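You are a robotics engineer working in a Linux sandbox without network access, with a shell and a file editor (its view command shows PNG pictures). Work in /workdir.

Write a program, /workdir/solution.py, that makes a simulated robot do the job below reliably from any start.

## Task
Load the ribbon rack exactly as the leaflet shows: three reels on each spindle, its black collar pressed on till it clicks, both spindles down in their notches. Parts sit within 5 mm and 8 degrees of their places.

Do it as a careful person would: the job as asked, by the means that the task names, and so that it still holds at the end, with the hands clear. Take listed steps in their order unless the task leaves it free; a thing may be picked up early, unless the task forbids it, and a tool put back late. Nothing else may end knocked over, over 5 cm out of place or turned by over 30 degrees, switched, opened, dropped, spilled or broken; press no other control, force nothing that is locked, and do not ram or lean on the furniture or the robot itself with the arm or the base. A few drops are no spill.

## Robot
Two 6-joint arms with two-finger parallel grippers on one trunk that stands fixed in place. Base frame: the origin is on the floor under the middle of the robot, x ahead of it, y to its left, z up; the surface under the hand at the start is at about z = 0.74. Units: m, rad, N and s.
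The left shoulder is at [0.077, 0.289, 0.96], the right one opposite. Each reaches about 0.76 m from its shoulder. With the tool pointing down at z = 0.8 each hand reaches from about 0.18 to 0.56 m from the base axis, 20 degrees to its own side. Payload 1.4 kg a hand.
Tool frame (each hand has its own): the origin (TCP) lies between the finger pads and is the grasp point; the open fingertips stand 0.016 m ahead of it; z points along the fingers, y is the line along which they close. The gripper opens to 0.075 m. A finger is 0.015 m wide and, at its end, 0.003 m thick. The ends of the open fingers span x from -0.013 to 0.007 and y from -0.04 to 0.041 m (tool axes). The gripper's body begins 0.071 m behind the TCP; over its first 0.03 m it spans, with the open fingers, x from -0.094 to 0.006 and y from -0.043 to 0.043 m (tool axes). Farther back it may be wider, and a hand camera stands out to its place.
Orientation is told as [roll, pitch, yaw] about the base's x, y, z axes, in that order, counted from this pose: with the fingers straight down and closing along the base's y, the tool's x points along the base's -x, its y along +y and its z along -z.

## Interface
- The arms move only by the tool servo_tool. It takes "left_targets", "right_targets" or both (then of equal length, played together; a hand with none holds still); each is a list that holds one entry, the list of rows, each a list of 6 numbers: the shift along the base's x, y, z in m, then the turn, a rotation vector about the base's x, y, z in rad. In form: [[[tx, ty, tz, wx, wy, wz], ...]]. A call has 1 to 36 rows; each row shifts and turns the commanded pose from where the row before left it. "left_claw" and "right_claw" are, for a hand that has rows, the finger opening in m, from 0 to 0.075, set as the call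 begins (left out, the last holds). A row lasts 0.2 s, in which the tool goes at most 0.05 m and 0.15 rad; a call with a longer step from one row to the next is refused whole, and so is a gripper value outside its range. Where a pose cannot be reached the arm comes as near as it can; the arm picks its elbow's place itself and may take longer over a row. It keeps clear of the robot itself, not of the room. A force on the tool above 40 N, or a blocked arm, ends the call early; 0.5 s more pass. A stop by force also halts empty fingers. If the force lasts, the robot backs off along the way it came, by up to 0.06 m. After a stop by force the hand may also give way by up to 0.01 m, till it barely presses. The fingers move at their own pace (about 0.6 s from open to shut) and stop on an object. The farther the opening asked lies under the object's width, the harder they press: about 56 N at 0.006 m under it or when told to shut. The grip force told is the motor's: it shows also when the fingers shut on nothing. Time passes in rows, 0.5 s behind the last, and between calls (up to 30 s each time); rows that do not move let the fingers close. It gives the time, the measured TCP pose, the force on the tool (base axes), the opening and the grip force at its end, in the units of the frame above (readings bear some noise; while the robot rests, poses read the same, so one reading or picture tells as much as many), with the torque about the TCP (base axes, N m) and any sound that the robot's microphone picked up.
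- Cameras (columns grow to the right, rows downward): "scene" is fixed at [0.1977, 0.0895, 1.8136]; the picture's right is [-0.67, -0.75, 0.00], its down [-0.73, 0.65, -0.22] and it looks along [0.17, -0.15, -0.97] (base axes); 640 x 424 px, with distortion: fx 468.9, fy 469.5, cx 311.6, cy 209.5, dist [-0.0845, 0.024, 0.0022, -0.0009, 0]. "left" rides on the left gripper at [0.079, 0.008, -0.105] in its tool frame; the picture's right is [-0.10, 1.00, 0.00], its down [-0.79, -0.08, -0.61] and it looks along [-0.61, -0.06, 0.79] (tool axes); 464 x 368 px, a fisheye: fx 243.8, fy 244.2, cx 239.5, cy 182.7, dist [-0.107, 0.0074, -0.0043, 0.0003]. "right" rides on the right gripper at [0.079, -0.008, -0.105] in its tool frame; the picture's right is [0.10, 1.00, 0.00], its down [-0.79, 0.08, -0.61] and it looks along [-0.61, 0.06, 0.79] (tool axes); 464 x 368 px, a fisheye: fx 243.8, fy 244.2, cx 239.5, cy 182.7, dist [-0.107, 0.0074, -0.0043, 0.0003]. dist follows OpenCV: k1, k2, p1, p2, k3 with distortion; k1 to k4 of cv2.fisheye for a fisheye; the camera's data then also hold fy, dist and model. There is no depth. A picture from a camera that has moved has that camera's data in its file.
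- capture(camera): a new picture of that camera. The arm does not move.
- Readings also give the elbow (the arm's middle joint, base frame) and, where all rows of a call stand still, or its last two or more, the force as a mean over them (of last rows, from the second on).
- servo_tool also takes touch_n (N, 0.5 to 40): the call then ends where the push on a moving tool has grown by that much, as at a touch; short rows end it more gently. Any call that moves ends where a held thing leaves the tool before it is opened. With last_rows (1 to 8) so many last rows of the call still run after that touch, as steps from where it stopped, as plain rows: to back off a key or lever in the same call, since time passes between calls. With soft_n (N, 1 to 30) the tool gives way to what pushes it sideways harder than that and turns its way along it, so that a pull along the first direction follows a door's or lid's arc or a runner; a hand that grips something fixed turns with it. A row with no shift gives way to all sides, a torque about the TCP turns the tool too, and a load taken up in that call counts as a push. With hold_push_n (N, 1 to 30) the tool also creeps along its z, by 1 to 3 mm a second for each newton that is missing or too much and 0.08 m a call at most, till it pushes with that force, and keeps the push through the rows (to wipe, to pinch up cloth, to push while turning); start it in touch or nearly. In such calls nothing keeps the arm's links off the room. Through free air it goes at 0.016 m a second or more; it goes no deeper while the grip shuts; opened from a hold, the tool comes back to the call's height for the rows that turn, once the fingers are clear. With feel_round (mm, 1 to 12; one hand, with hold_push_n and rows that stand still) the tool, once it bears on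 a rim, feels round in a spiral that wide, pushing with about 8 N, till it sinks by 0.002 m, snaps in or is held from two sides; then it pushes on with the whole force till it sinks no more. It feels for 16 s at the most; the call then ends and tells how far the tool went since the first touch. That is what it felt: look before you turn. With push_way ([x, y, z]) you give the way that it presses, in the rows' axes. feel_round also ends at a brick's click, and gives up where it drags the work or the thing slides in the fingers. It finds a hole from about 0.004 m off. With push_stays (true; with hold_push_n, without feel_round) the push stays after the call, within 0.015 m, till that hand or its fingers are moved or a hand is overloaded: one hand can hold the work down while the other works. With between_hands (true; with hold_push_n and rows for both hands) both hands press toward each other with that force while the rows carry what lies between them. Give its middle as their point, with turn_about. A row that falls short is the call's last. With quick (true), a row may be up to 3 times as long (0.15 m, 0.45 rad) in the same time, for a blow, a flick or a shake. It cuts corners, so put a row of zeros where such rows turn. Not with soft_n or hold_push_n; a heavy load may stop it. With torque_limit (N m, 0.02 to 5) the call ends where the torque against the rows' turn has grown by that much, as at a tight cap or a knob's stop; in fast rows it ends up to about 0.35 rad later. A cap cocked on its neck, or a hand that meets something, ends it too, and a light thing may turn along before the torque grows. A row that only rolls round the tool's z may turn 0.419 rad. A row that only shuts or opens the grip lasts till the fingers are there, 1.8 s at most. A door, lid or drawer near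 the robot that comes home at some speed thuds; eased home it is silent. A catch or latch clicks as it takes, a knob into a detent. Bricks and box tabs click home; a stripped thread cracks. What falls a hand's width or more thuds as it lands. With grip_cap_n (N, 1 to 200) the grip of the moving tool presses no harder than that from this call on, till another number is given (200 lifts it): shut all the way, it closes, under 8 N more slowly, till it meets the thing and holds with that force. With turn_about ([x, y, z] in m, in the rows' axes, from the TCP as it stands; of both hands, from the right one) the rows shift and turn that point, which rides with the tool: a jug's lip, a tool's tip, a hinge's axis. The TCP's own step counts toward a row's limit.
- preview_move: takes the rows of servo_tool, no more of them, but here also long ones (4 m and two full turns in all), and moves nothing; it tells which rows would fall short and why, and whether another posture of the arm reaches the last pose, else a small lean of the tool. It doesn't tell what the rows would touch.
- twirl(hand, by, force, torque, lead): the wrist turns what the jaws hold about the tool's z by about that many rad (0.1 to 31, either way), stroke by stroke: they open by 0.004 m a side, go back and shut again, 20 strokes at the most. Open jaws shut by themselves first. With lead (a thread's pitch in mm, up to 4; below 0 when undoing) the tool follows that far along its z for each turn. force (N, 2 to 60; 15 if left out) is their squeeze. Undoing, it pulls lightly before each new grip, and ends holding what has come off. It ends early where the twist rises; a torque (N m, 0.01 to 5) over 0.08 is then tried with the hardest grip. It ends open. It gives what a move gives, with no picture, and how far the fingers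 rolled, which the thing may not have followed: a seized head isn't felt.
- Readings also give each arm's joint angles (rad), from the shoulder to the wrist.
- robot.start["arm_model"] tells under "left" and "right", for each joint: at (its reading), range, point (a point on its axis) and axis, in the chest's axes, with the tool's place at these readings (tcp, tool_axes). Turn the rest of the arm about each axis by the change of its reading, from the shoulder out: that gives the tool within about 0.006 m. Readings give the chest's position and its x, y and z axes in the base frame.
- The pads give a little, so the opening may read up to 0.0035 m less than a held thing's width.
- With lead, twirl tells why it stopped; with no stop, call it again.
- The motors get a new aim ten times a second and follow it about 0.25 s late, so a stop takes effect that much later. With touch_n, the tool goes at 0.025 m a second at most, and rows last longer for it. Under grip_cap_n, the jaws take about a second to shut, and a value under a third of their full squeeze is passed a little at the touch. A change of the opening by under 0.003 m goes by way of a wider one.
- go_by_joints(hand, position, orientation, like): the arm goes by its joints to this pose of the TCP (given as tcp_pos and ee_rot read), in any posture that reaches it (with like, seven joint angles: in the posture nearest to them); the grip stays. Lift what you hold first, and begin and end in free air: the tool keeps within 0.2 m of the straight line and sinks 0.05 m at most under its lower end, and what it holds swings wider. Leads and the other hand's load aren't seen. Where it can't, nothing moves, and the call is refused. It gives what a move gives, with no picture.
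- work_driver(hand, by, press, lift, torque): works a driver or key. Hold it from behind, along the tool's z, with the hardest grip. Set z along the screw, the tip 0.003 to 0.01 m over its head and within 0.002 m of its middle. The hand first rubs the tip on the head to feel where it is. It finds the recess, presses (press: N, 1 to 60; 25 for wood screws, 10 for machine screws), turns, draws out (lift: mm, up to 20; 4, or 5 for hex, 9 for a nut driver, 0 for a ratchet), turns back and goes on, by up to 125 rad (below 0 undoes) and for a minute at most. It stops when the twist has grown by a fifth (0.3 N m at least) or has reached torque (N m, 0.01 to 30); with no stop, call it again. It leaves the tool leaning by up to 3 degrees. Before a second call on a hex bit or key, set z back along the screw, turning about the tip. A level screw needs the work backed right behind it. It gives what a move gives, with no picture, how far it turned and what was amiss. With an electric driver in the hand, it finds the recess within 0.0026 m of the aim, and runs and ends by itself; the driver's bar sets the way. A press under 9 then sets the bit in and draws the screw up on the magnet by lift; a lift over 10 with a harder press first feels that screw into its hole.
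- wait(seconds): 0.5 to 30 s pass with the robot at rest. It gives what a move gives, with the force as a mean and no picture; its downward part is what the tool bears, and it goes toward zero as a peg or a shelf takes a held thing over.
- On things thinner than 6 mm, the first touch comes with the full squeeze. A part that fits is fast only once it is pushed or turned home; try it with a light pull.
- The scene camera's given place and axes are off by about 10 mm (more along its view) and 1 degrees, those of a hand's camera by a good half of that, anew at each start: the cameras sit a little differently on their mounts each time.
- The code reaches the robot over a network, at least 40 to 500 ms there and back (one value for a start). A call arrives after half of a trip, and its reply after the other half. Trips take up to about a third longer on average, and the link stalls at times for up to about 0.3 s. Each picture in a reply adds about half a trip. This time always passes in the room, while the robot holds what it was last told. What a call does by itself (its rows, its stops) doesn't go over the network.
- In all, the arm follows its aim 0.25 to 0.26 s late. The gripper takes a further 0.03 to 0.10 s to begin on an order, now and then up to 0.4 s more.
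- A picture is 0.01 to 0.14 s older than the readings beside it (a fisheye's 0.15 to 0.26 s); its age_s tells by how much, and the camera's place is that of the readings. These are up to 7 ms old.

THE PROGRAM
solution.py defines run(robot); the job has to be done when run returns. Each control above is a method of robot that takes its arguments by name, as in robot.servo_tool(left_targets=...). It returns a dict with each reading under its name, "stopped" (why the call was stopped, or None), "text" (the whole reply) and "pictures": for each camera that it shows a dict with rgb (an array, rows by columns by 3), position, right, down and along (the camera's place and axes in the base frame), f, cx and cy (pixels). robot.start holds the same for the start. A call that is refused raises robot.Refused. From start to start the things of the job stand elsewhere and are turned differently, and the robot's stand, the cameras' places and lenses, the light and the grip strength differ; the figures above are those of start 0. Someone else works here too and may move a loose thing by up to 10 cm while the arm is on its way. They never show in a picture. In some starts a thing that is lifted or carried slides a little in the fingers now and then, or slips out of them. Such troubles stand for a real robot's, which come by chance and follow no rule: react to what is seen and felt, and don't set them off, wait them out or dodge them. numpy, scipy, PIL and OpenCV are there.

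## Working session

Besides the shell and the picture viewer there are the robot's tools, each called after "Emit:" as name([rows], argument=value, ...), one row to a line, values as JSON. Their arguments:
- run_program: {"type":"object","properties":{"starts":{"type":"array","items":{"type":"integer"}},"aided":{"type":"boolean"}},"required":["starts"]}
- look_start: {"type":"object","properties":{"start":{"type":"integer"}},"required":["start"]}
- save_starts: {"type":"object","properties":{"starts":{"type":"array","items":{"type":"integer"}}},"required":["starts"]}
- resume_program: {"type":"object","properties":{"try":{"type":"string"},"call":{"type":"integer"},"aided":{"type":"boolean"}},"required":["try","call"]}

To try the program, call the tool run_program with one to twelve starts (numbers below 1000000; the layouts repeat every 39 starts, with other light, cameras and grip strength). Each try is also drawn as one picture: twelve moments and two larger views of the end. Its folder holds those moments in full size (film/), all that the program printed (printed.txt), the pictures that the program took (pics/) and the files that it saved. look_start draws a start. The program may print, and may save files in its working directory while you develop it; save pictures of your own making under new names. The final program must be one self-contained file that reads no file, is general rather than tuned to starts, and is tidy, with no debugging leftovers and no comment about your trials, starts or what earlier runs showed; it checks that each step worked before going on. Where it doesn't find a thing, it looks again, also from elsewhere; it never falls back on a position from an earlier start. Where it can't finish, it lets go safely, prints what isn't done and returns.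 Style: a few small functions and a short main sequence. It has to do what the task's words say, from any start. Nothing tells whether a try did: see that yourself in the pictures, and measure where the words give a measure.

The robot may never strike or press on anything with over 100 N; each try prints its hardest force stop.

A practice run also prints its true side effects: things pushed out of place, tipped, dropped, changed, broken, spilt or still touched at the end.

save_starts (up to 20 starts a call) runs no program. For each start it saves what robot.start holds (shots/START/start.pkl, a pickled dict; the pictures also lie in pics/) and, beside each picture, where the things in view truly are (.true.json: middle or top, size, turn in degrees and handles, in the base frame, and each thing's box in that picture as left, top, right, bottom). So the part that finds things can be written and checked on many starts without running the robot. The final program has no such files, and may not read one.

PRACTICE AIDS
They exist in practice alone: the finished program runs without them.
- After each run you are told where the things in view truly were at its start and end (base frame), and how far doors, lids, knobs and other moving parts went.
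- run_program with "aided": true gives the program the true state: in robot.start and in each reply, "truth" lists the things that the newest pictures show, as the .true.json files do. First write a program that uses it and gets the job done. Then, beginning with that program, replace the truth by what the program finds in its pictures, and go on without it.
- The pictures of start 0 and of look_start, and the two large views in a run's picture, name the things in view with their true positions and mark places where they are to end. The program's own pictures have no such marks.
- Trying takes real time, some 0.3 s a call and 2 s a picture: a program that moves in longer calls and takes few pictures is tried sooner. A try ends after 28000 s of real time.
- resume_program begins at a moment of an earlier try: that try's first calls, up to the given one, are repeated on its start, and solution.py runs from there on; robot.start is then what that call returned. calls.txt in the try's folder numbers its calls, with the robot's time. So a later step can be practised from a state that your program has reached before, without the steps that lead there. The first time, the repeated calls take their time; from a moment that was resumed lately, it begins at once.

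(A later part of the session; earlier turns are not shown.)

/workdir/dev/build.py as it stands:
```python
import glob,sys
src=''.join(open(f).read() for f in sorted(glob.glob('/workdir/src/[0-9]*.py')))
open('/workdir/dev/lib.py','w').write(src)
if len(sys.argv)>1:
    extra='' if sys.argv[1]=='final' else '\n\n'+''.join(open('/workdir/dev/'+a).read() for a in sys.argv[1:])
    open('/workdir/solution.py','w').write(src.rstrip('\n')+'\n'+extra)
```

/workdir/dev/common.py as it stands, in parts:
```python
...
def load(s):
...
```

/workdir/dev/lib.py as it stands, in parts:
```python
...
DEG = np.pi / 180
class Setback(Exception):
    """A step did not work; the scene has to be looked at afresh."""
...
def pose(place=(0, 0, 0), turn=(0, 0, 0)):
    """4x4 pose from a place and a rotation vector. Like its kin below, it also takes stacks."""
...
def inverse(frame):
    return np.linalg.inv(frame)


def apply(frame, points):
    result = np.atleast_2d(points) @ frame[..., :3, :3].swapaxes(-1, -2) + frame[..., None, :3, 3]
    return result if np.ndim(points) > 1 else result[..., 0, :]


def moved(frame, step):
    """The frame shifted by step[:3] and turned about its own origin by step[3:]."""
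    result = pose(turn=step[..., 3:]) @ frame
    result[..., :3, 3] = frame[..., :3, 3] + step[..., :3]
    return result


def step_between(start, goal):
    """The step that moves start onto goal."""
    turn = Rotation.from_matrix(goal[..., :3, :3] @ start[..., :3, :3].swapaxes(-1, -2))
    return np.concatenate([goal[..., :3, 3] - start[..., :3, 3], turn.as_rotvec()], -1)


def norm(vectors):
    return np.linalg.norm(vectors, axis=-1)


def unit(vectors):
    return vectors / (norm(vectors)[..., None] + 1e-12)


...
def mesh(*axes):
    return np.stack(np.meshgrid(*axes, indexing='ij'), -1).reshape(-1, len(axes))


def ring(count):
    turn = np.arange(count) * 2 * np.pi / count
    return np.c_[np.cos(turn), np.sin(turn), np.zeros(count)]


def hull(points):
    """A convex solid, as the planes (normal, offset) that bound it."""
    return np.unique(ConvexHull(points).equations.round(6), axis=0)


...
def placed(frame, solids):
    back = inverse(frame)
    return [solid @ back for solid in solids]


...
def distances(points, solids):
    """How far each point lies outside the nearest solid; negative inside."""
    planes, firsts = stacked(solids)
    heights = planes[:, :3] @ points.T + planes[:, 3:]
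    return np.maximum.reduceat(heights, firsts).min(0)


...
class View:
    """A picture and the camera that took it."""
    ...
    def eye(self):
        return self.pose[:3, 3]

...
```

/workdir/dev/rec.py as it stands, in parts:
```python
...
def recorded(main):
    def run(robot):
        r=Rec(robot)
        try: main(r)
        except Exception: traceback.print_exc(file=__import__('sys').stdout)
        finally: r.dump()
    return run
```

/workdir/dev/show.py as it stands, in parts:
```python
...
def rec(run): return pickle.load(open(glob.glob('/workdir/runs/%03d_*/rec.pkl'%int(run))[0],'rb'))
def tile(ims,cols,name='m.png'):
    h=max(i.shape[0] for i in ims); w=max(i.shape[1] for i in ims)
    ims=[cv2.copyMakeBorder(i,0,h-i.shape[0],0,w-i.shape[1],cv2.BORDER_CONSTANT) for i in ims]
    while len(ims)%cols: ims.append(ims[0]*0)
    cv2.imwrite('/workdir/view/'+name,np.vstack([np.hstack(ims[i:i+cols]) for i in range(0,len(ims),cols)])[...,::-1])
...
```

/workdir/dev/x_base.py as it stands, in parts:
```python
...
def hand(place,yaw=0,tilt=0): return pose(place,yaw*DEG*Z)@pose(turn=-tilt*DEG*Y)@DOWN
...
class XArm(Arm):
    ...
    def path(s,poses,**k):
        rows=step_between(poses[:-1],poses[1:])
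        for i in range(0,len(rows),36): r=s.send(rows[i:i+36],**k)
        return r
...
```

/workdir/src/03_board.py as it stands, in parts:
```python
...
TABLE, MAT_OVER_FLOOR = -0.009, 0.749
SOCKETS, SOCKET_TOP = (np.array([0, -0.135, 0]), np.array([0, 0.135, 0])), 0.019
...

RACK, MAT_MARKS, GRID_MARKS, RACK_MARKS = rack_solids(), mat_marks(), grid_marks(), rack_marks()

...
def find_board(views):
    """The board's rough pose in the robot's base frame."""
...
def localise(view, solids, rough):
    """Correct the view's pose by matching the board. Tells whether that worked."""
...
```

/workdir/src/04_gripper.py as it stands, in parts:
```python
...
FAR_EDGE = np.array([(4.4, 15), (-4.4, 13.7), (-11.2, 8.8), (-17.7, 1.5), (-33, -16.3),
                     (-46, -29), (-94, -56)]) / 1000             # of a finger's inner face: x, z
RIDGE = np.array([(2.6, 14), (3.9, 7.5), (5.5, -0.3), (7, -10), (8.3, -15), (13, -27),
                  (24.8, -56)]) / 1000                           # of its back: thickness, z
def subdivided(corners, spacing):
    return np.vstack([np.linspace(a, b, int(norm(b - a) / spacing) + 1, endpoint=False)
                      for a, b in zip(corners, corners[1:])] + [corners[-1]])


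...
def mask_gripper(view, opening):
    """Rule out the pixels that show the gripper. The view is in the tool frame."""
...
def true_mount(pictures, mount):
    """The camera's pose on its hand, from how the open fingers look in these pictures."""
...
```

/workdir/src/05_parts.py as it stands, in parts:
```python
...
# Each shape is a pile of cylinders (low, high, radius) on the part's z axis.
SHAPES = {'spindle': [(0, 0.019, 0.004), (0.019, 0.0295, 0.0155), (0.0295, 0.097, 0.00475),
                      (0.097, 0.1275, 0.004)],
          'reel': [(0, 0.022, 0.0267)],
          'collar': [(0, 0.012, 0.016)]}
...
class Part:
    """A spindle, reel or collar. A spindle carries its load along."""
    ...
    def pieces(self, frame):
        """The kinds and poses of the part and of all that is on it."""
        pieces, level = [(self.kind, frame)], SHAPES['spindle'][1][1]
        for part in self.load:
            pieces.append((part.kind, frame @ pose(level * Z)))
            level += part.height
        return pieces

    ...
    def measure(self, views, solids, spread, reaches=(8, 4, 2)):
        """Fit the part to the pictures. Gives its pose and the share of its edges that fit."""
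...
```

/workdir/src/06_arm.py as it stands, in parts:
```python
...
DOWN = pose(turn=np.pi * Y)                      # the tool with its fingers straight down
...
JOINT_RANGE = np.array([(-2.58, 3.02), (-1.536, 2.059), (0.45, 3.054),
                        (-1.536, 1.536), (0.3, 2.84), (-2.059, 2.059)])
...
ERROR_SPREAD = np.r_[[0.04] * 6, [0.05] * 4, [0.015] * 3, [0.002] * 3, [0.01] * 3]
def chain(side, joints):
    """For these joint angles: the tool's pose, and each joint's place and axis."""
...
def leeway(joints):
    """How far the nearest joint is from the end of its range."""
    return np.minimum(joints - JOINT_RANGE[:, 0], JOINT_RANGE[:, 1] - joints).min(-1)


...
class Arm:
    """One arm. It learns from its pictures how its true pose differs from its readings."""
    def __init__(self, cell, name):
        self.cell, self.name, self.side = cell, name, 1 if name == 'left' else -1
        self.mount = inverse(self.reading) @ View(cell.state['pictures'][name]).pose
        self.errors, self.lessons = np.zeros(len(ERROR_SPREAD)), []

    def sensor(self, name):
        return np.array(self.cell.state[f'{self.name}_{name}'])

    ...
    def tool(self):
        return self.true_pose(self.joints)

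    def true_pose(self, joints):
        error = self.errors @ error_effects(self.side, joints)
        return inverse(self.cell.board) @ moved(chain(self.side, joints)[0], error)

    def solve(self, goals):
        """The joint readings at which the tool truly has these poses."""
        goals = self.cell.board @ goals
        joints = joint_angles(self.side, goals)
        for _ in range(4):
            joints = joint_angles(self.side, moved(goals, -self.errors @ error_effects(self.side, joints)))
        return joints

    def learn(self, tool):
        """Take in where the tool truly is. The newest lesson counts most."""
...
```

```bash
cd /workdir; cut -c1-230 runs/009_start0/printed.txt | sed -n '26,110p'; python3 dev/show.py 9 0.8 5 50-200
```

```text
43    foot [-0.4  0.4  1.6] F [-0.9 -0.4  5.2] 0 []
45 look True (np.int64(751), 1064) change [ 0.3 -0.8  0.3 -0.   0.  -0.1]
   held 0.8155339805825242 [36.1 -0.3 72.8] [-24.8   0.4 -51.6] at [  -0.2 -135.6    2.1] [ 0.6  0.2 57.3]
46 open at [   3.5 -136.    81.2] lag [-1.   0.3 -5.2  0.1  0.2  0.2] F [5.2 1.1 1.4] op 39.9 0.1  {}
49 look True (np.int64(831), 1156) change [-0.2  0.5 -0.6  0.  -0.1  0.1]
spindle 0.8108108108108109 [   0.4 -135.1    0.9] [  -0.2 -135.2  128.4]
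53 look True (np.int64(499), 641) change [ 0.4 -0.3  0.9 -0.3  0.  -0.2]
red 0.9488636363636364 [ 0.1  0.   0.1 -0.1 -0.7  0. ]
56 grip at [  70.2 -185.1   18.2] lag [-0.7  1.1 -0.4 -0.3  0.3  0.1] F [11.6  1.  -0.8] op 53.1 26.8  {}
57 lift at [  66.7 -183.2   73.2] lag [ 2.4  1.3  5.5 -0.1 -0.4 -0. ] F [-1.3 -0.2 -2.2] op 53.1 27.0  {}
59 look True (np.int64(465), 604) change [-0.5  0.1 -0.4 -0.   0.1  0. ]
   held 0.5074626865671642 [ 1.6 -0.4 15.3] [ -7.9   1.  -56.7] at [  67.2 -183.8   58. ] [-1.2  1.2 57.3]
63 look True (np.int64(816), 1119) change [ 0.2 -0.3  0.2  0.1 -0.3  0. ]
   held 0.48507462686567165 [ 1.9 -0.8 14.9] [ -8.2   1.5 -56.7] at [  -0.  -133.5  143.3] [-0.1  0.  57.3]
65    foot [-1.  -0.4  2.2] F [3.3 1.2 2.1] 0 []
66    foot [-0.9 -0.1  1.4] F [-0.7 -0.8  1.2] 0 []
67    foot [-0.6 -0.3 -0.8] F [-1.5 -0.3  0. ] 0 []
68    foot [-0.7  0.8 -2. ] F [-3.4 -1.   0.3] 0 []
69    foot [-0.1 -0.5 -3.2] F [1.2 1.  2.9] 0 []
70    foot [ 0.6  0.  -4.1] F [-0.2  0.2  1.4] 0 []
71    foot [ 0.   0.2 -5.7] F [-0.3  0.4  1. ] 0 []
72    foot [-0.1 -0.3 -7.2] F [0.8 0.1 0.5] 0 []
73 down at [   7.1 -133.9  112.6] lag [ -7.9  -1.7 -47.5  -0.6   3.1   0.1] F [-0.6 -0.5 21.8] op 53.5 28.1  {}
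75 look True (np.int64(754), 1033) change [-0.2  1.1  2.1  0.1 -0.2  0.1]
   held 0.464 [ 2.1 -0.9 13.4] [-12.4   2.6 -55.9] at [   9.  -132.8  100.8] [ 0.8  0.4 57.3]
76 open at [  -2.2 -134.4   70.9] lag [ 2.4  0.1 -2.8  0.2 -0.5 -0. ] F [0.5 0.2 1.2] op 75.0 0.1  {}
79 look True (np.int64(811), 1170) change [-0.4 -0.3 -2.3 -0.1  0.2 -0.1]
spindle 0.8352941176470589 [   1.2 -133.9    1.9] [  -1.2 -134.9  129.3]
83 look True (np.int64(552), 839) change [ 1.2  0.4 -0.8  0.1  0.2  0.1]
blue 0.88 [ 0.2  0.2  0.4 -0.4 -0.3  0. ]
86 grip at [-145.1 -256.2   17.8] lag [1.1 2.  1.1 0.1 0.1 0.1] F [ 0.7 -0.6  1. ] op 52.9 26.9  {}
87 lift at [-144.6 -256.1   76.5] lag [ 0.9  1.4  4.  -0.1 -0.4  0.1] F [ 0.6  0.  -2. ] op 52.9 26.7  {}
89 look True (np.int64(509), 746) change [ 0.3 -0.8 -0.1 -0.  -0.1 -0.1]
   held 0.5267175572519084 [-0.7 -1.2 15.9] [  1.1   2.6 -57.2] at [-143.3 -257.9   60.6] [-0.3  2.6 57.2]
93 look True (np.int64(863), 1146) change [ 0.7 -1.  -0.1 -0.1 -0.2  0. ]
   held 0.6 [-0.3 -0.6 14.7] [  1.4   1.1 -57.3] at [  -0.6 -133.5  141.9] [-1.6 -1.4 57.3]
95    foot [0.4 0.9 3.8] F [-1.7  0.4  0.3] 0 []
96    foot [-1.4  0.1  1.6] F [1.5 0.1 0.9] 0 []
97    foot [-1.2 -0.   1.2] F [-0.8 -0.4  0.1] 0 []
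98    foot [-0.7  0.2 -0.2] F [-2.5 -0.6  0. ] 0 []
99    foot [ 0.3  0.9 -1.1] F [-1.2 -0.1  0.1] 0 []
100    foot [ 0.  -0.3 -3.9] F [-0.6  0.4  0.7] 0 []
101    foot [-0.   0.4 -4.6] F [0.1 0.4 0.8] 0 []
102    foot [ 0.9 -0.4 -5.6] F [6.1 1.4 2.3] 0 []
103 down at [   0.4 -134.7  114.8] lag [ -1.1   0.5 -46.9  -0.9   1.9  -0. ] F [ 2.9  0.7 21.1] op 52.9 26.7  {}
105 look True (np.int64(815), 1105) change [-1.1  0.9  2.   0.2  0.1  0. ]
   held 0.648 [ 0.  -0.7 14. ] [  1.3   1.4 -57.3] at [  -0.8 -133.7  102.9] [-1.3 -0.7 57.3]
106 open at [  -3.1 -133.8   72.5] lag [ 2.2  0.7 -2.3 -0.2 -0.1  0.2] F [ 0.6 -0.1  1.3] op 74.9 0.0  {}
109 look True (np.int64(875), 1216) change [ 1.   0.  -2.3 -0.1 -0.1  0. ]
spindle 0.3554006968641115 [   2.  -134.1    1. ] [  -2.6 -134.2  128.4]
113 look True (np.int64(230), 246) change [ 0.   1.9  0.1  0.1 -0.1  0.1]
pink 0.7988826815642458 [-2.6  0.2 -0.2 -0.1 -0.4  0. ]
116 grip at [ 154.  -274.    15.7] lag [ 0.6  1.7  0.4  0.2  0.  -0. ] F [11.2 -0.3 -0.5] op 52.7 26.5  {}
117 lift at [ 153.1 -271.8   68.6] lag [ 2.3 -0.4  8.6  0.1 -0.8 -0.1] F [18.1 -1.2 -0.7] op 52.7 26.3  {}
119 look True (np.int64(263), 279) change [-0.4 -0.8 -0.3 -0.   0.1 -0.1]
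   held 0.55 [ 0.8  0.2 18.9] [-30.4  -0.2 -48.6] at [ 157.8 -273.3   49.4] [13.  -0.4 55.8]
123 look True (np.int64(694), 933) change [ 0.8 -1.   0.1  0.1  0.  -0. ]
   held 0.5714285714285714 [ 0.9  0.2 18.8] [-30.5  -0.7 -48.5] at [  -2.1 -136.8  140.2] [-0.5 -0.5 57.3]
125    foot [0.1 0.2 3.8] F [-0.4  0.2 -0.2] 0 []
126    foot [ 1.9 -0.9  3.2] F [2.4 1.  1.9] 0 []
127    foot [0.4 0.9 1.5] F [ 0.7 -1.5  0.2] 0 []
128    foot [-0.2  0.3 -0. ] F [ 1.  -0.5  0.7] 0 []
129    foot [ 0.6  0.5 -1. ] F [-7.3 -2.7 -0.2] 0 []
130    foot [ 0.9  0.4 -0.9] F [1.5 1.2 2. ] 0 []
131    foot [-0.2  0.3 -3.1] F [1.2 0.1 1.9] 0 []
132    foot [ 0.4  0.1 -4.9] F [ 0.3 -0.6  1.4] 0 []
133 down at [  -9.5 -135.    92.6] lag [-0.3  0.2  0.6 -0.5  0.5 -0.1] F [-4.5 -3.2  0.4] op 52.7 27.0  {}
135 look True (np.int64(691), 931) change [-0.6  0.5 -0.3 -0.1  0.1  0. ]
   held 0.5 [ 1.  -0.  18.3] [-30.   -0.1 -48.8] at [  -1.  -135.5   76.6] [-0.8  0.6 57.3]
136 open at [ -10.1 -134.9   92.6] lag [-0.4  0.5  0.3 -0.4  0.5 -0. ] F [-1.2 -0.8  0.7] op 75.1 0.2  {}
139 look True (np.int64(680), 920) change [ 0.1 -0.2 -0.1  0.1 -0.1  0. ]
spindle 0.553623188405797 [  -2.4 -135.4    2.4] [  -3.8 -135.4  129.9]
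143 look True (np.int64(806), 1077) change [-0.4 -1.2  1.  -0.2 -0.  -0. ]
collar 0.8452380952380952 [ 0.2 -0.1  0.1 -0.1 -0.6  0. ]
144  at [ -43.4 -179.2  113.6] lag [  26.1   19.1 -101.6    0.6   -3.8   -1.7] F [4.1 0.6 1.5] op 48.7 0.1 STOP stopped in row 4 (right hand): the force on the tool passed its limit at 47 N (the readings are from after the stop); 
145  at [ -45.1 -178.1  107.8] lag [  44.7   28.8 -191.6    0.    -7.7   -2.4] F [-7.2 -1.5  2.7] op 47.6 0.0 STOP stopped in row 10 (right hand): the force on the tool passed its limit at 41 N (the readings are from after the sto
146  at [ -54.4 -179.6  100.6] lag [  72.9   40.1 -274.5   -0.8  -13.7   -3.2] F [-5.7 -0.6  1.3] op 46.7 0.0 STOP stopped in row 5 (right hand): the force on the tool passed its limit at 44 N (the readings are from after the stop
148  at [ -44.6 -181.2   66.2] lag [  97.7   64.1 -365.3   -0.2  -19.    -5.1] F [ 2.5 -2.1  3.1] op 48.0 0.1 STOP stopped in row 3 (right hand): the force on the tool passed its limit at 46 N (the readings are from after the stop
149 grip at [ -30.6 -178.4   59.6] lag [  83.5   61.3 -358.6   -0.4  -15.5   -4.2] F [ 1.1 -1.1  1.3] op 0.0 43.1  {}
150 lift at [ -27.2 -166.4   71.7] lag [  86.1   59.6 -351.7   -0.6  -16.5   -4.3] F [-7.  -1.  -0.3] op 0.0 42.5  {}
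152 look True (np.int64(656), 874) change [ 0.1  0.8 -1.8  0.1  0.  -0.1]
   held 0.296875 [-3.6 11.1 57.8] [  2.3   2.4 -57.2] at [ -19.8 -155.8   12.8] [-0.5  2.9 57.2]
156 look True (np.int64(889), 1106) change [ 0.6 -0.   0.4 -0.  -0.1  0.1]
   held 0.08974358974358974 [-2.7 10.9 57. ] [  3.1   2.1 -57.2] at [   1.4 -137.7  145.8] [-1.9 -0.1 57.3]
158    foot [-1.4  0.3  4.2] F [-10.5  -2.4  -2.5] 0 []
```

View /workdir/view/m.png

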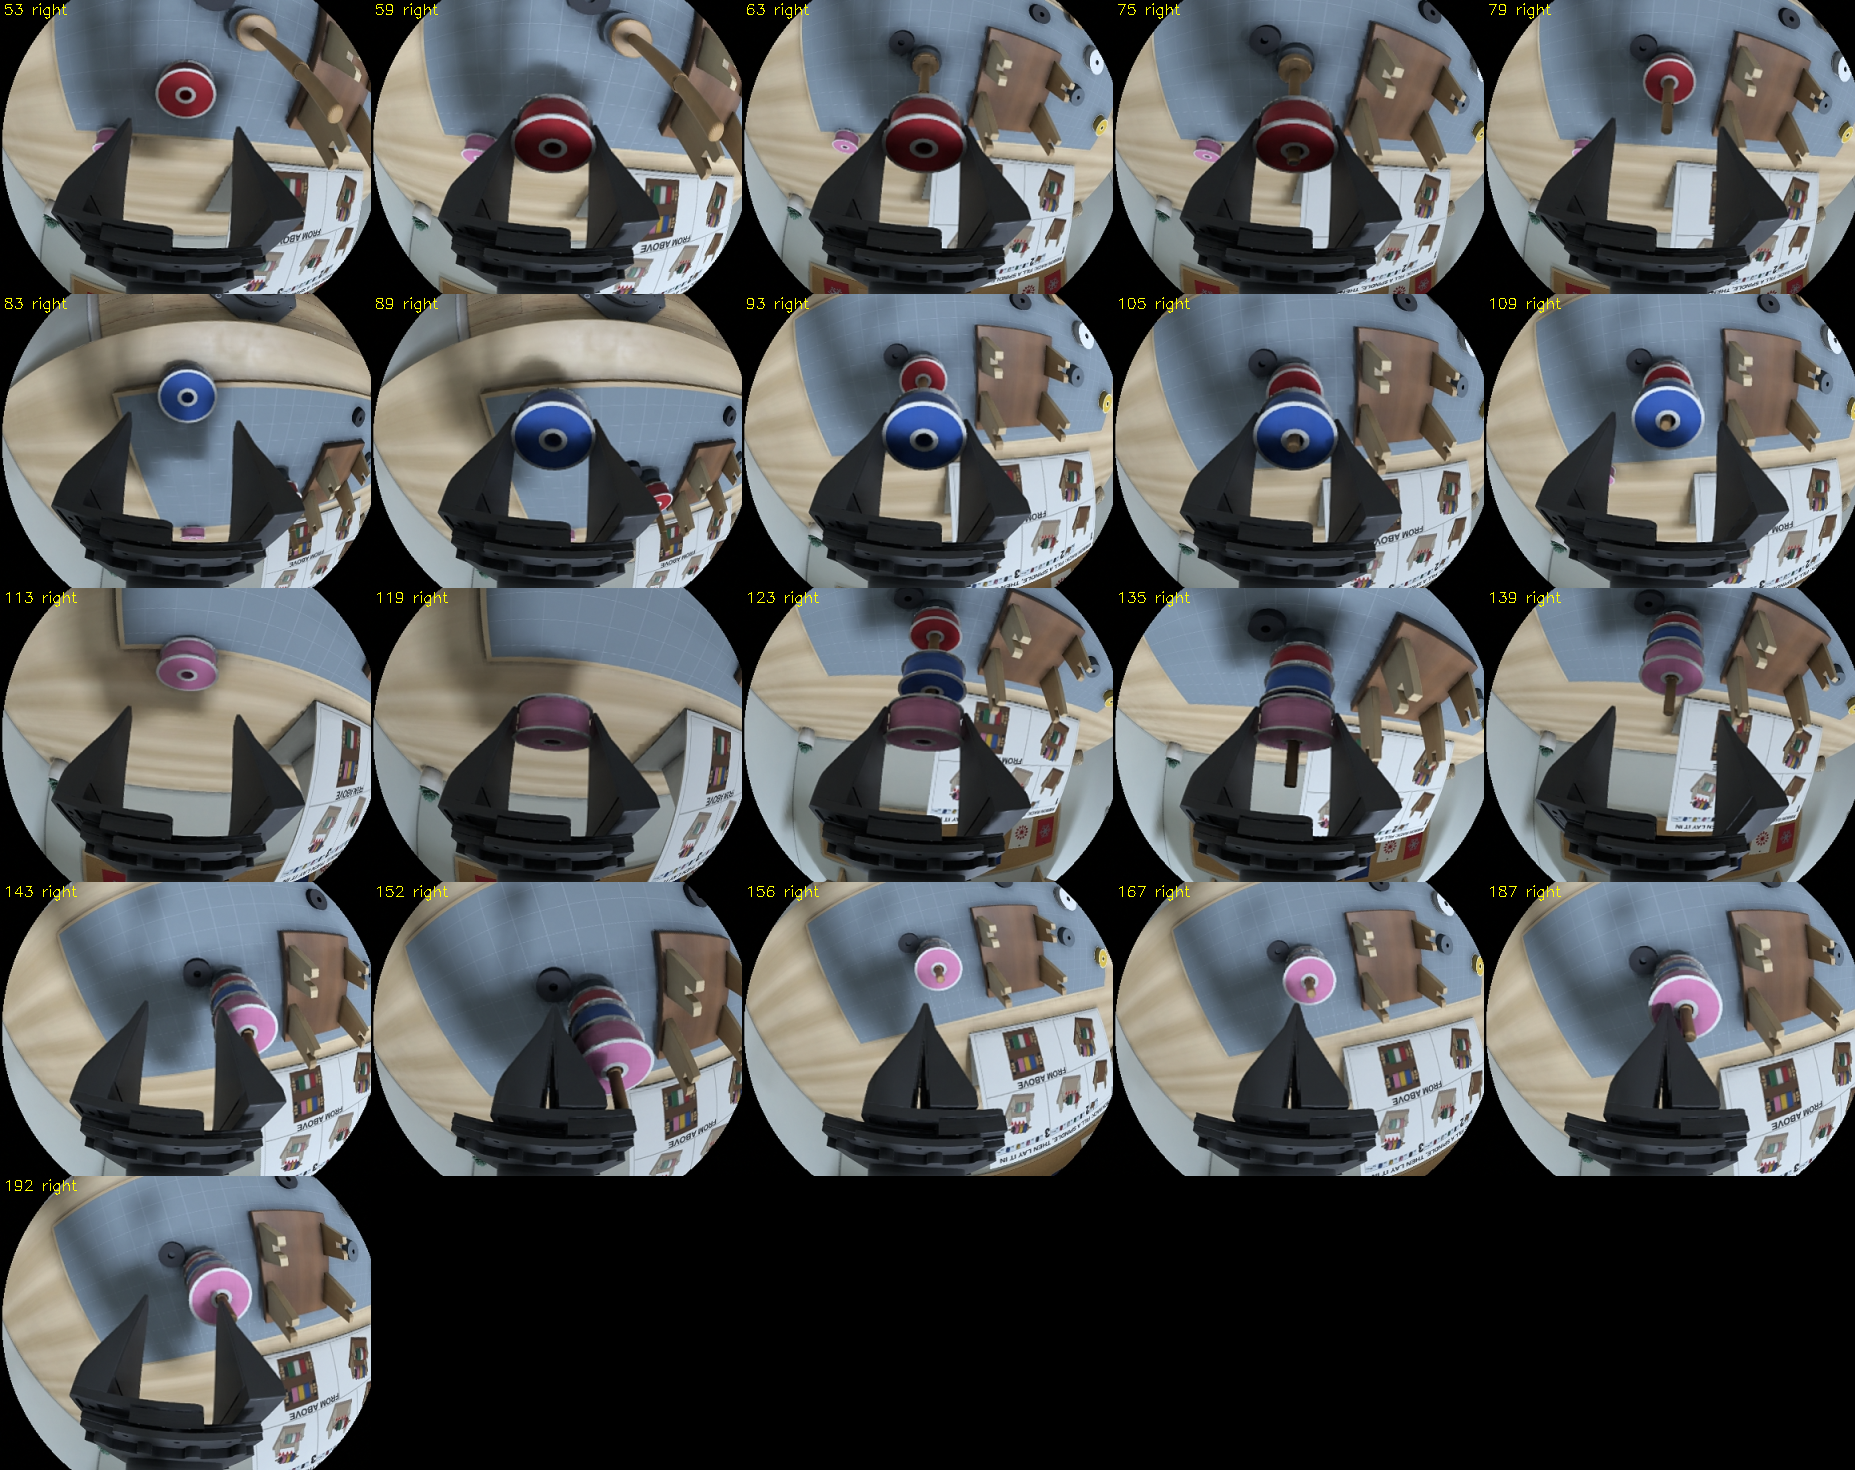

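```bash
cd /workdir; python3 - <<'E'
import sys; sys.path.insert(0,'dev')
from show import *
ims=[]
for run,n,c in ((9,53,(330,50,450,170)),(9,59,(330,60,450,180)),(7,60,(180,150,300,270)),(9,109,(170,110,290,230)),(9,135,(165,150,285,270)),(9,89,(170,120,290,240))):
    im=list(rec(run)['calls'][n-1][2]['pictures'].values())[0]['rgb'][c[1]:c[3],c[0]:c[2]]
    im=(255*(im/255.)**0.6).astype(np.uint8)
    ims.append(cv2.resize(im,None,fx=5,fy=5,interpolation=cv2.INTER_CUBIC))
tile(ims,3)
E
```

```text
(no output)
```

View /workdir/view/m.png

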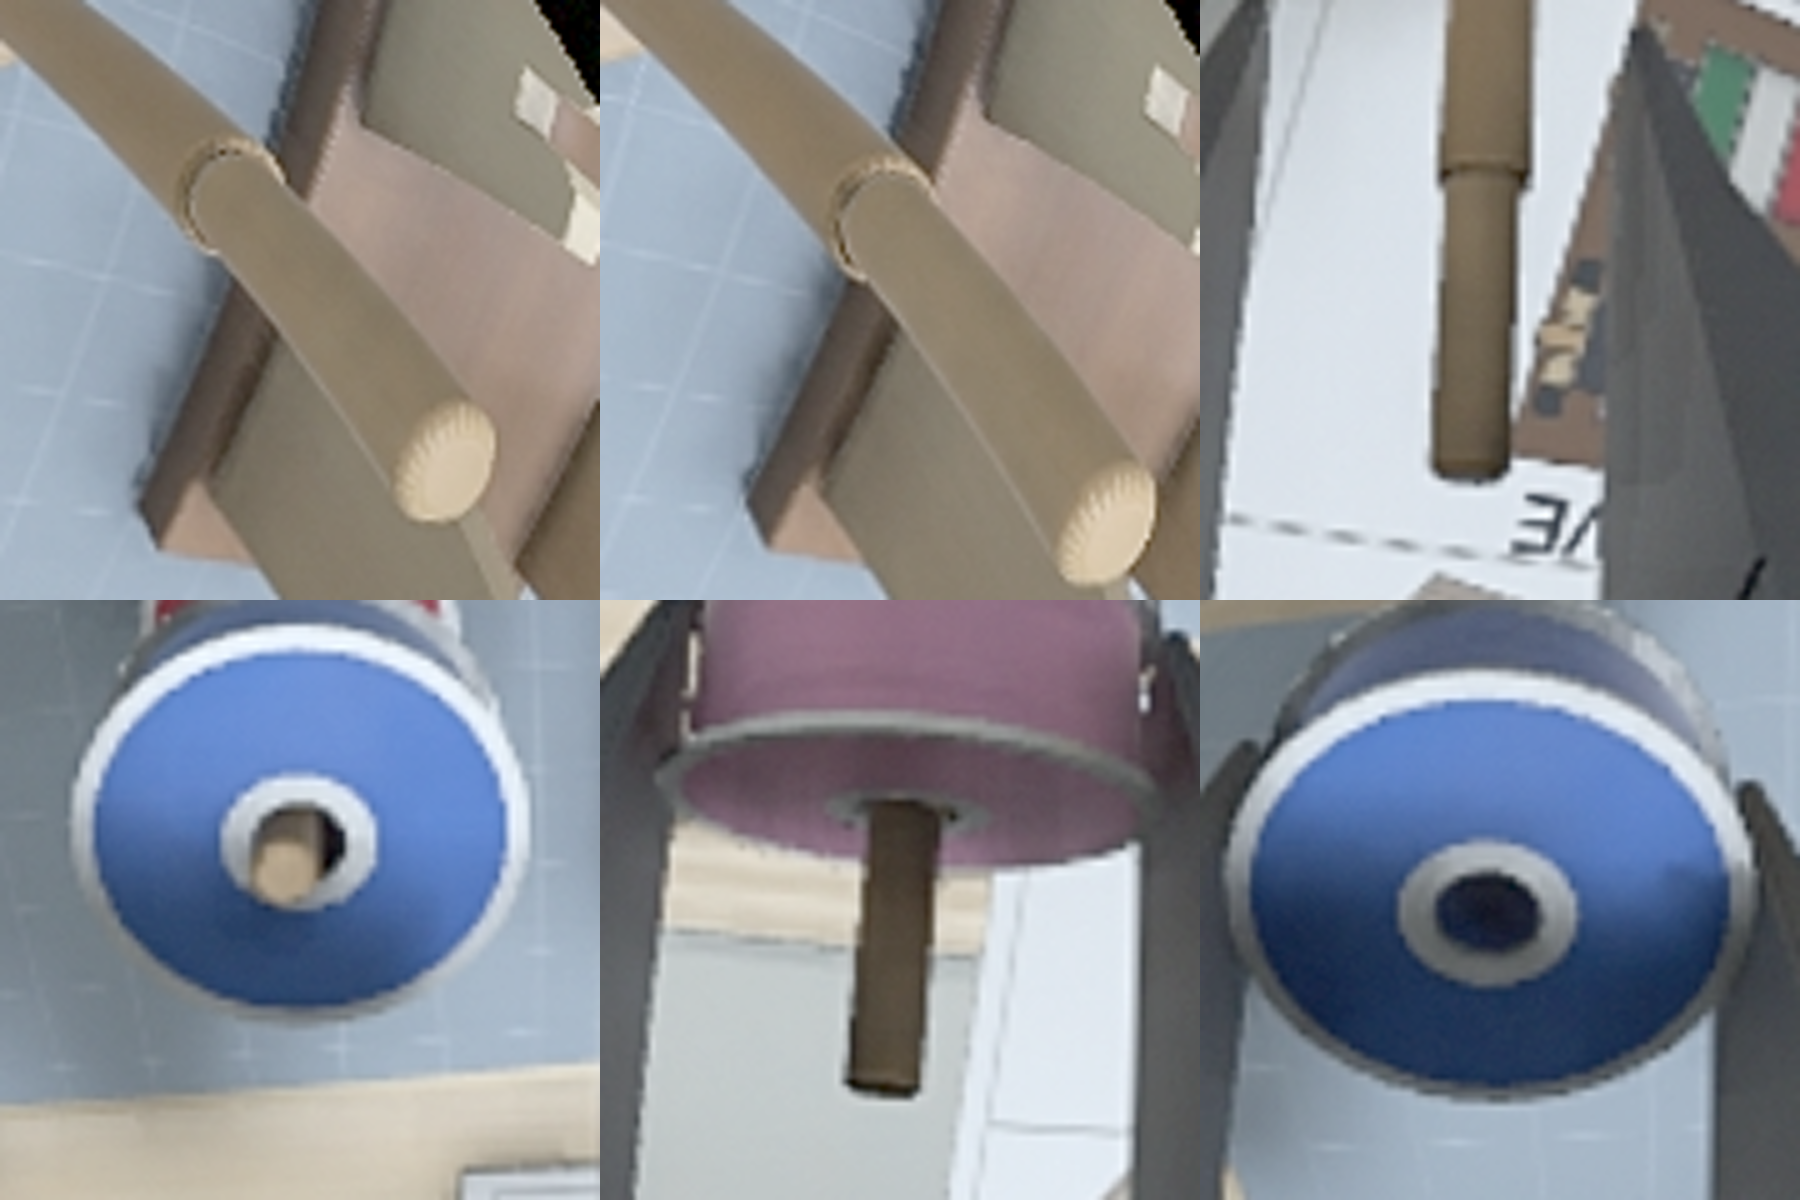

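```bash
cd /workdir
python3 - <<'E'
import pickle
d=pickle.load(open('runs/009_start0/rec.pkl','rb'))
print(d['calls'][143][2]['stopped']); print([k for k in d['calls'][143][2]]); 
for i,c in enumerate(d['calls']):
    t=c[2]['text']
    if any(w in t for w in ('sound','thud','click','hear')): print(i+1,t[-300:])
E
```

```text
stopped in row 4 (right hand): the force on the tool passed its limit at 47 N (the readings are from after the stop); the commanded pose is now the measured one
['stopped', 'text', 'time', 'left_tcp_pos', 'left_ee_rot', 'left_ft_force', 'left_ft_torque', 'left_opening', 'left_gripper_force', 'left_joint angles', 'left_elbow', 'right_tcp_pos', 'right_ee_rot', 'right_ft_force', 'right_ft_torque', 'right_opening', 'right_gripper_force', 'right_joint angles', 'right_elbow', "right joints allow a turn about the tool's z of", 'chest position', 'chest axes', 'stops so far', 'stopped in row 4 (right hand)', 'truth', 'pictures']
```

```bash
cd /workdir; cat >> src/04_gripper.py <<'E'

def gripper_balls(opening):
    """Balls (x, y, z, radius) that stand for the gripper and its camera."""
    balls = [(*place, 0.018) for place in mesh(np.linspace(-0.08, -0.008, 4), [-0.029, 0, 0.029], [-0.083])]
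    balls += [(-0.044, 0, -0.12, 0.05), (-0.044, 0, -0.17, 0.045),
              (0.02, 0, -0.125, 0.02), (0.05, 0, -0.12, 0.02), (0.079, 0, -0.106, 0.024)]
    for z in (0.016, 0.009, 0, -0.01, -0.02, -0.032, -0.044, -0.056):
        far = np.interp(-z, -FAR_EDGE[1:, 1] - 0.001, FAR_EDGE[1:, 0])
        thickness = np.interp(-z, -RIDGE[:, 1], RIDGE[:, 0])
        balls += [(x, side * (opening / 2 + out), z, 0) for side in (-1, 1) for out in (0, thickness)
                  for x in np.linspace(far, 0.006, 2 + int((0.006 - far) / 0.012))]
    return np.array(balls)

E
cat >> src/05_parts.py <<'E'
    def balls(self, frame):
        """Balls (x, y, z, radius) that stand for the part."""
        points = [apply(place, ring(12) * radius + height * Z)
                  for kind, place in self.pieces(frame) for low, high, radius in SHAPES[kind]
                  for height in np.linspace(low, high, 2 + int((high - low) / 0.03))]
        return np.pad(np.vstack(points), ((0, 0), (0, 1)))

E
sed -i 's/(0.0295, 0.097, 0.00475)/(0.0295, 0.097, 0.0049)/' src/05_parts.py
python3 - <<'E'
p='src/06_arm.py'; s=open(p).read()
s=s.replace("""        self.errors, self.lessons = np.zeros(len(ERROR_SPREAD)), []
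""","""        self.errors, self.lessons = np.zeros(len(ERROR_SPREAD)), []
        self.aim = self.reading                  # the commanded pose
        self.held, self.hold = None, None        # the part in the hand and its pose there
""")
s=s.rstrip('\n')+'''

    def gaps(self, joints, solids, opening, loaded=False):
        """How far the arm, and with `loaded` its part, stays from the solids in each posture."""
        balls = gripper_balls(opening)
        if loaded:
            balls = np.vstack([balls, self.held.balls(self.hold)])
        links = apply(inverse(self.cell.board), np.linspace(*chain(self.side, joints)[1].swapaxes(0, 1)[2:4], 5))
        points = np.concatenate([apply(self.true_pose(joints), balls[:, :3]), links.swapaxes(0, 1)], 1)
        radii = np.r_[balls[:, 3], [0.045] * 5]
        return np.array([(distances(group, solids) - radii).min() for group in points])

    def command(self, aims, opening=None, **options):
        """Lead the commanded pose through these poses, one a row. Gives the robot's reply."""
        if opening is not None:
            options[f'{self.name}_claw'] = float(opening)
        for first in range(0, len(aims), 36):
            batch = np.array([self.aim, *aims[first:first + 36]])
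            options[f'{self.name}_targets'] = [step_between(batch[:-1], batch[1:]).tolist()]
            self.cell.state = self.cell.robot.servo_tool(**options)
            if self.cell.state['stopped']:
                self.aim = self.reading
                raise Setback(f'the {self.name} arm was stopped')
            self.aim = batch[-1]
        return self.cell.state

    def glide(self, goal, pace=0.015):
        """Go straight to a pose near by."""
        joints = self.solve(goal)
        if leeway(joints) < 0:
            raise Setback(f'the {self.name} arm does not reach')
        step = step_between(self.aim, chain(self.side, joints)[0])
        count = 1 + int(max(norm(step[:3]) / pace, norm(step[3:]) / 0.08))
        self.command(moved(self.aim, np.outer(np.arange(1, count + 1) / count, step)))

    def travel(self, goal):
        """Go to these joint angles by the clearest of several ways, high over the table."""
        ends, solids = np.array([self.joints, goal]), self.cell.solids(without=[self.held]) + GROUND
        opening, loaded = self.sensor('opening'), self.held is not None
        tools = self.true_pose(ends)
        inward = unit((apply(inverse(self.cell.board), (0.06, 0.3 * self.side, 0)) - tools[:, :3, 3]) * [1, 1, 0])
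        ways = [subdivided(ends, 0.04)]
        for height, back in mesh([0.12, 0.17, 0.22, 0.27], [0, 0.06, 0.12]):
            raised = pose(np.maximum(height - tools[:, 2:3, 3], 0) * Z + back * inward) @ tools
            corners = np.clip(self.solve(raised), *(JOINT_RANGE + [0.1, -0.1]).T)
            ways.append(subdivided(np.array([ends[0], *corners, ends[1]]), 0.04))
        gaps = [self.gaps(way, solids, opening, loaded) for way in ways]

        def risk(k):
            places = self.true_pose(ways[k])[:, :3, 3]
            across = np.r_[0, norm(np.diff(places[:, :2], axis=0))]
            low = np.maximum(0.16 + (self.held.height if loaded else 0) / 2 - places[:, 2], 0)
            return 0.01 * len(ways[k]) + (np.maximum(1 - gaps[k] / 0.03, 0) ** 3).sum() + 60 * across @ low

        best = min(range(len(ways)), key=risk)
        if gaps[best].min() < min(0.002, *gaps[best][[0, -1]] - 0.002):
            raise Setback(f'the {self.name} arm has no clear way')
        poses = chain(self.side, ways[best])[0]
        steps = step_between(poses[:-1], poses[1:])
        pace = np.clip(0.6 * gaps[best][1:], 0.012, 0.04)
        clock = np.cumsum(np.r_[0, np.maximum(norm(steps[:, :3]) / pace, norm(steps[:, 3:]) / pace / 3)])
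        ticks = np.linspace(0, clock[-1], 2 + int(clock[-1]))
        self.command(chain(self.side, np.array([np.interp(ticks, clock, q) for q in ways[best].T]).T)[0])

    def grip(self, opening, force=200):
        self.command([self.aim], opening, grip_cap_n=force)

    def picture(self):
        return self.cell.robot.capture(camera=self.name)['pictures'][self.name]

    def look(self, picture=None):
        """Take a picture and learn from it where the hand is."""
        view = View(picture or self.picture())
        view.pose = self.mount
        mask_gripper(view, self.sensor('opening'))
        view.pose = self.tool @ self.mount
        if self.held:
            self.held.pose = self.tool @ self.hold
        if localise(view, self.cell.solids(fixed=False), rough=not self.lessons):
            self.learn(view.pose @ inverse(self.mount))
        return view

'''
open(p,'w').write(s)
p='src/03_board.py'; s=open(p).read()
s=s.replace("""RACK, MAT_MARKS, GRID_MARKS""","""GROUND = [np.array([[0, 0, 1, -TABLE]]), hull(mesh((-0.151, 0.151), (-0.341, 0.341), (-0.1, 0)))]
RACK, MAT_MARKS, GRID_MARKS""")
open(p,'w').write(s)
E
cat > src/07_plan.py <<'E'

# ---------------------------------------------------------------- choosing grips

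# For each kind: the point between the pads that meets the part's axis, the heights on
# that axis to grip at (best first), the hand's leans from it and the opening to come with.
GRIPS = {'reel': ((-0.001, 0, 0.015), (0.005, 0.009), range(-20, 51, 10), 0.075),
         'collar': ((-0.001, 0, 0.015), (0.0035, 0.006), range(-30, 51, 10), 0.05),
         'spindle': ((-0.002, 0, 0.008), (0.07, 0.055), range(-80, 81, 10), 0.04),
         'loaded': ((-0.006, 0, 0.002), (0.064, 0.074), range(-60, 61, 5), 0.068)}
YAWS = pose(turn=np.arange(0, 360, 15)[:, None] * DEG * Z)
RISE = 0.035                                     # a part is lifted and lowered straight this far


def grip_style(part):
    return GRIPS['loaded' if part.load else part.kind]


def standoff(tools, distance):
    """Poses up and back from these, from which an open hand comes in."""
    return pose(distance * unit(Z - tools[..., :3, 2])) @ tools


def stance_costs(arm, part, frame, grips, solids, rise=RISE):
    """How awkward it is to take or leave the part at this pose, for each pose of the tool on it."""
    tools, opening = (frame @ grips).reshape(-1, 4, 4), grip_style(part)[3]
    joints = arm.solve(np.array([tools, standoff(tools, 0.025), standoff(tools, 0.055), pose(rise * Z) @ tools]))
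    slack, costs = leeway(joints).min(0), np.full(len(tools), np.inf)
    good = np.flatnonzero((slack > 0.08) & (tools[:, 2, 2] < -0.3))
    if len(good):
        gap = np.min([arm.gaps(stage[good], solids, opening) for stage in joints], 0)
        own = arm.gaps(joints[0, good], part.solids(frame), opening)
        ground = arm.gaps(joints[0, good], GROUND, opening)
        costs[good] = np.where((gap > 0.003) & (own > 0.002) & (ground > 0.001), 0, np.inf) \
            + 4 * np.maximum(1 - gap / 0.02, 0) ** 2 + 2 * np.maximum(1 - slack[good] / 0.35, 0) ** 2 \
            + 0.15 * abs(joints[0, good, 5]) + 0.5 * (1 + tools[good, 2, 2])
    return costs.reshape(grips.shape[:-2])


def grip_choices(part):
    """Poses of the tool in the part's frame, by height, lean and yaw; and what each costs."""
    pad, heights, leans, _ = grip_style(part)
    choices = mesh(heights, np.array(leans) * DEG)
    upright = pose(choices[:, :1] * Z, -choices[:, 1:] * Y) @ DOWN @ pose(-np.array(pad))
    return YAWS @ upright[:, None], 0.5 * (choices[:, 0] != heights[0]) + 2 * (choices[:, 1] - 10 * DEG) ** 2

E
cat > dev/x5.py <<'E'
import time
class Cell:
    def __init__(s,robot):
        s.robot,s.state=robot,robot.start
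        s.board=find_board([View(p) for p in s.state['pictures'].values()])
        s.arms={n:Arm(s,n) for n in ('left','right')}
        t=s.state['truth']; t=t['things'] if isinstance(t,dict) else t
        b=[x for x in t if 'rack' in x['name']][0]
        s.tb=pose(np.r_[b['centre'][:2],.749],(b['yaw']+90)*DEG*Z)@pose(-.02*X)
        s.parts=[]
        for x in t:
            w=x['name'].split()
            if w[-1] in('reel','collar','spindle'):
                p=Part(w[0] if w[-1]=='reel' else w[-1],np.eye(4)); p.pose=pose(apply(inverse(s.tb),x['centre']),x['tilt']*DEG*Y)@pose(-p.height/2*Z); s.parts.append(p)
        s.fixed=RACK+[hull(np.array([(x,y,z) for y in (-.4,.4) for x,z in ((.19,-.01),(.33,.26),(.45,-.01))]))]+placed(inverse(s.board),[hull(mesh((-.2,.168),(-.46,.46),(.8,.865)))])
    def solids(s,without=(),fixed=True): return (s.fixed if fixed else [])+[x for p in s.parts if p not in without for x in p.solids()]
    def part(s,name,k=0): return [p for p in s.parts if p.name==name][k]
def N(c): return len(c.robot.calls)
def look(A):
    t0=A.tool; v=A.look(); print(N(A.cell),'look',v.quality,step_between(t0,A.tool)*U)
    A.cell.robot.notes.append(dict(call=N(A.cell),cam=A.name,pose=v.pose,mount=A.mount)); return v
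def lag(A): return A.cell.board[:3,:3].T@(A.aim-A.reading)[:3,3]
def steer(A,goal,push=None,gain=.7):
    e=step_between(A.tool,goal)[:3]*gain
    if push is not None: e[2]=-push-lag(A)[2]
    A.command([pose(A.cell.board[:3,:3]@e/2)@A.aim,pose(A.cell.board[:3,:3]@e)@A.aim])
def remeasure(A,v):
    p=A.held; p.pose=A.tool@A.hold
    p.pose,q=p.measure([v],A.cell.solids([p]),[.003,.003,.003,.05,.05,.01]); A.hold=inverse(A.tool)@p.pose; print('   held %.2f'%q,A.hold[:3,3]*1e3,A.hold[:3,2]*57.3)
def pick(A,p,goal,rise=RISE,force=30):
    c=A.cell; G,base=grip_choices(p); t0=time.time()
    a=stance_costs(A,p,p.pose,G,c.solids([p])); b=stance_costs(A,p,goal,G,c.solids([p]+([c.sp] if p.kind!='spindle' else [])),rise)
    tot=a+(b.min(1)+base)[:,None]; i,j=np.unravel_index(tot.argmin(),tot.shape); print('pick',p.name,i,j,'cost %.2f'%tot[i,j],'t %.1f'%(time.time()-t0)); assert tot[i,j]<99
    A.grip(grip_style(p)[3]); A.travel(A.solve(standoff(p.pose@G[i,j],.055)))
    v=look(A); f,q=p.measure([v],c.solids([p]),[.005,.005,.001,.02,.02,.01]); print('  found %.2f'%q,step_between(p.pose,f)*U); assert q>.35; p.pose=f
    g=p.pose@G[i,j]; A.glide(standoff(g,.02)); A.glide(g,.008)
    for k in range(4):
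        if norm(step_between(A.tool,g)[:3])<.0015: break
        steer(A,g,gain=1)
    A.grip(0,force); A.held,A.hold=p,inverse(A.tool)@p.pose; print('  gripped',A.sensor('opening'),step_between(A.tool,g)*U)
    A.glide(pose(RISE*Z)@A.tool); remeasure(A,look(A))
def bring(A,goal,top):
    c=A.cell; p=A.held; G=YAWS@inverse(A.hold)
    b=stance_costs(A,p,goal,G,c.solids([p]+([c.sp] if p.kind!='spindle' else [])),top+.025-goal[2,3]); print('  place cost %.2f'%b.min()); assert b.min()<99
    f=goal@YAWS[b.argmin()]; f[2,3]=top+.025
    A.travel(A.solve(f@inverse(A.hold))); v=look(A); remeasure(A,v); return f,v
def foot(A): return (A.tool@A.hold)[:3,3]
def sounds(A): return {k:v for k,v in A.cell.state.items() if not k.startswith(('left','right','chest')) and k not in('stopped','text','time','truth','pictures','stops so far')}
def rep(A,f,tag=''): print(N(A.cell),'   ',tag,(foot(A)-f[:3,3]*[1,1,0])*1e3,'lag',lag(A)*1e3,'F',A.sensor('ft_force'),sounds(A))
def sink(A,f,level,rims,n=60):
    """stepwise descent; shuttles where it bears"""
    stuck=0
    for k in range(n):
        z=foot(A)[2]
        if z<level: return True
        near=[r for r in rims if -.003<z-r<.007]
        above=[z-r-.004 for r in rims if z-r>=.007]
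        g=f@inverse(A.hold); before=z
        if lag(A)[2]<-.0065:
            stuck+=1
            d=pose(turn=stuck*2.4*Z)[:3,0]*(.003+.0005*min(stuck,4)); a=A.aim
            A.command([pose(d*s)@a for s in (.5,1,1,.66,.33,0,-.33,-.66,-1,-1,-.66,-.33,0)]); rep(A,f,'shuttle')
        else:
            step=.002 if near else min(above+[z-level+.001,.02])
            steer(A,g,push=min(-lag(A)[2]+step,.008+(0 if near else step))); rep(A,f)
    return False
def release(A):
    p=A.held; A.glide(A.tool); A.grip(grip_style(p)[3]); A.held=None; A.glide(standoff(A.tool,.055))
def main(robot):
    c=Cell(robot); R,L=c.arms['right'],c.arms['left']
    L.travel(L.solve(hand((-.17,.45,.23),10,0)))
    R.travel(R.solve(hand((-.1,-.28,.2),0,0))); R.mount=true_mount([R.picture(),robot.start['pictures']['right']],R.mount); look(R)
    R.travel(R.solve(hand((0,-.15,.17),30,15))); look(R)
    sp=c.sp=c.part('spindle'); S=pose(SOCKETS[0]+.001*Z)
    pick(R,sp,S,.045); f,v=bring(R,S,.019); print(sink(R,f,.003,[.019])); release(R); sp.pose=S
    for k,p in enumerate([c.part('red'),c.part('blue'),c.part('pink'),c.part('collar',0)]):
        level=max(.052,.0315+.022*k); goal=pose(SOCKETS[0]+level*Z)
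        pick(R,p,goal,.1535-level,force=30 if k<3 else 200); f,v=bring(R,goal,.1285)
        fr,q=sp.measure([v],c.solids([sp]),[.0005,.0005,.0005,.01,.01,.01],(4,2)); tip=apply(fr,.1275*Z); print('  tip %.2f'%q,(tip-SOCKETS[0])*1e3); f[:2,3]=tip[:2]
        if k==3: break
        print(sink(R,f,level+.002,[.1285,.098])); release(R); c.parts.remove(p); sp.load.append(p)
    print('COLLAR at call',N(c))
    more(c,R,f,sp)
def more(c,R,f,sp):
    print(sink(R,f,.105,[.1285],40)); look(R)
run=recorded(main)
E
python3 dev/build.py x_base.py x5.py
```

```text
(no output)
```

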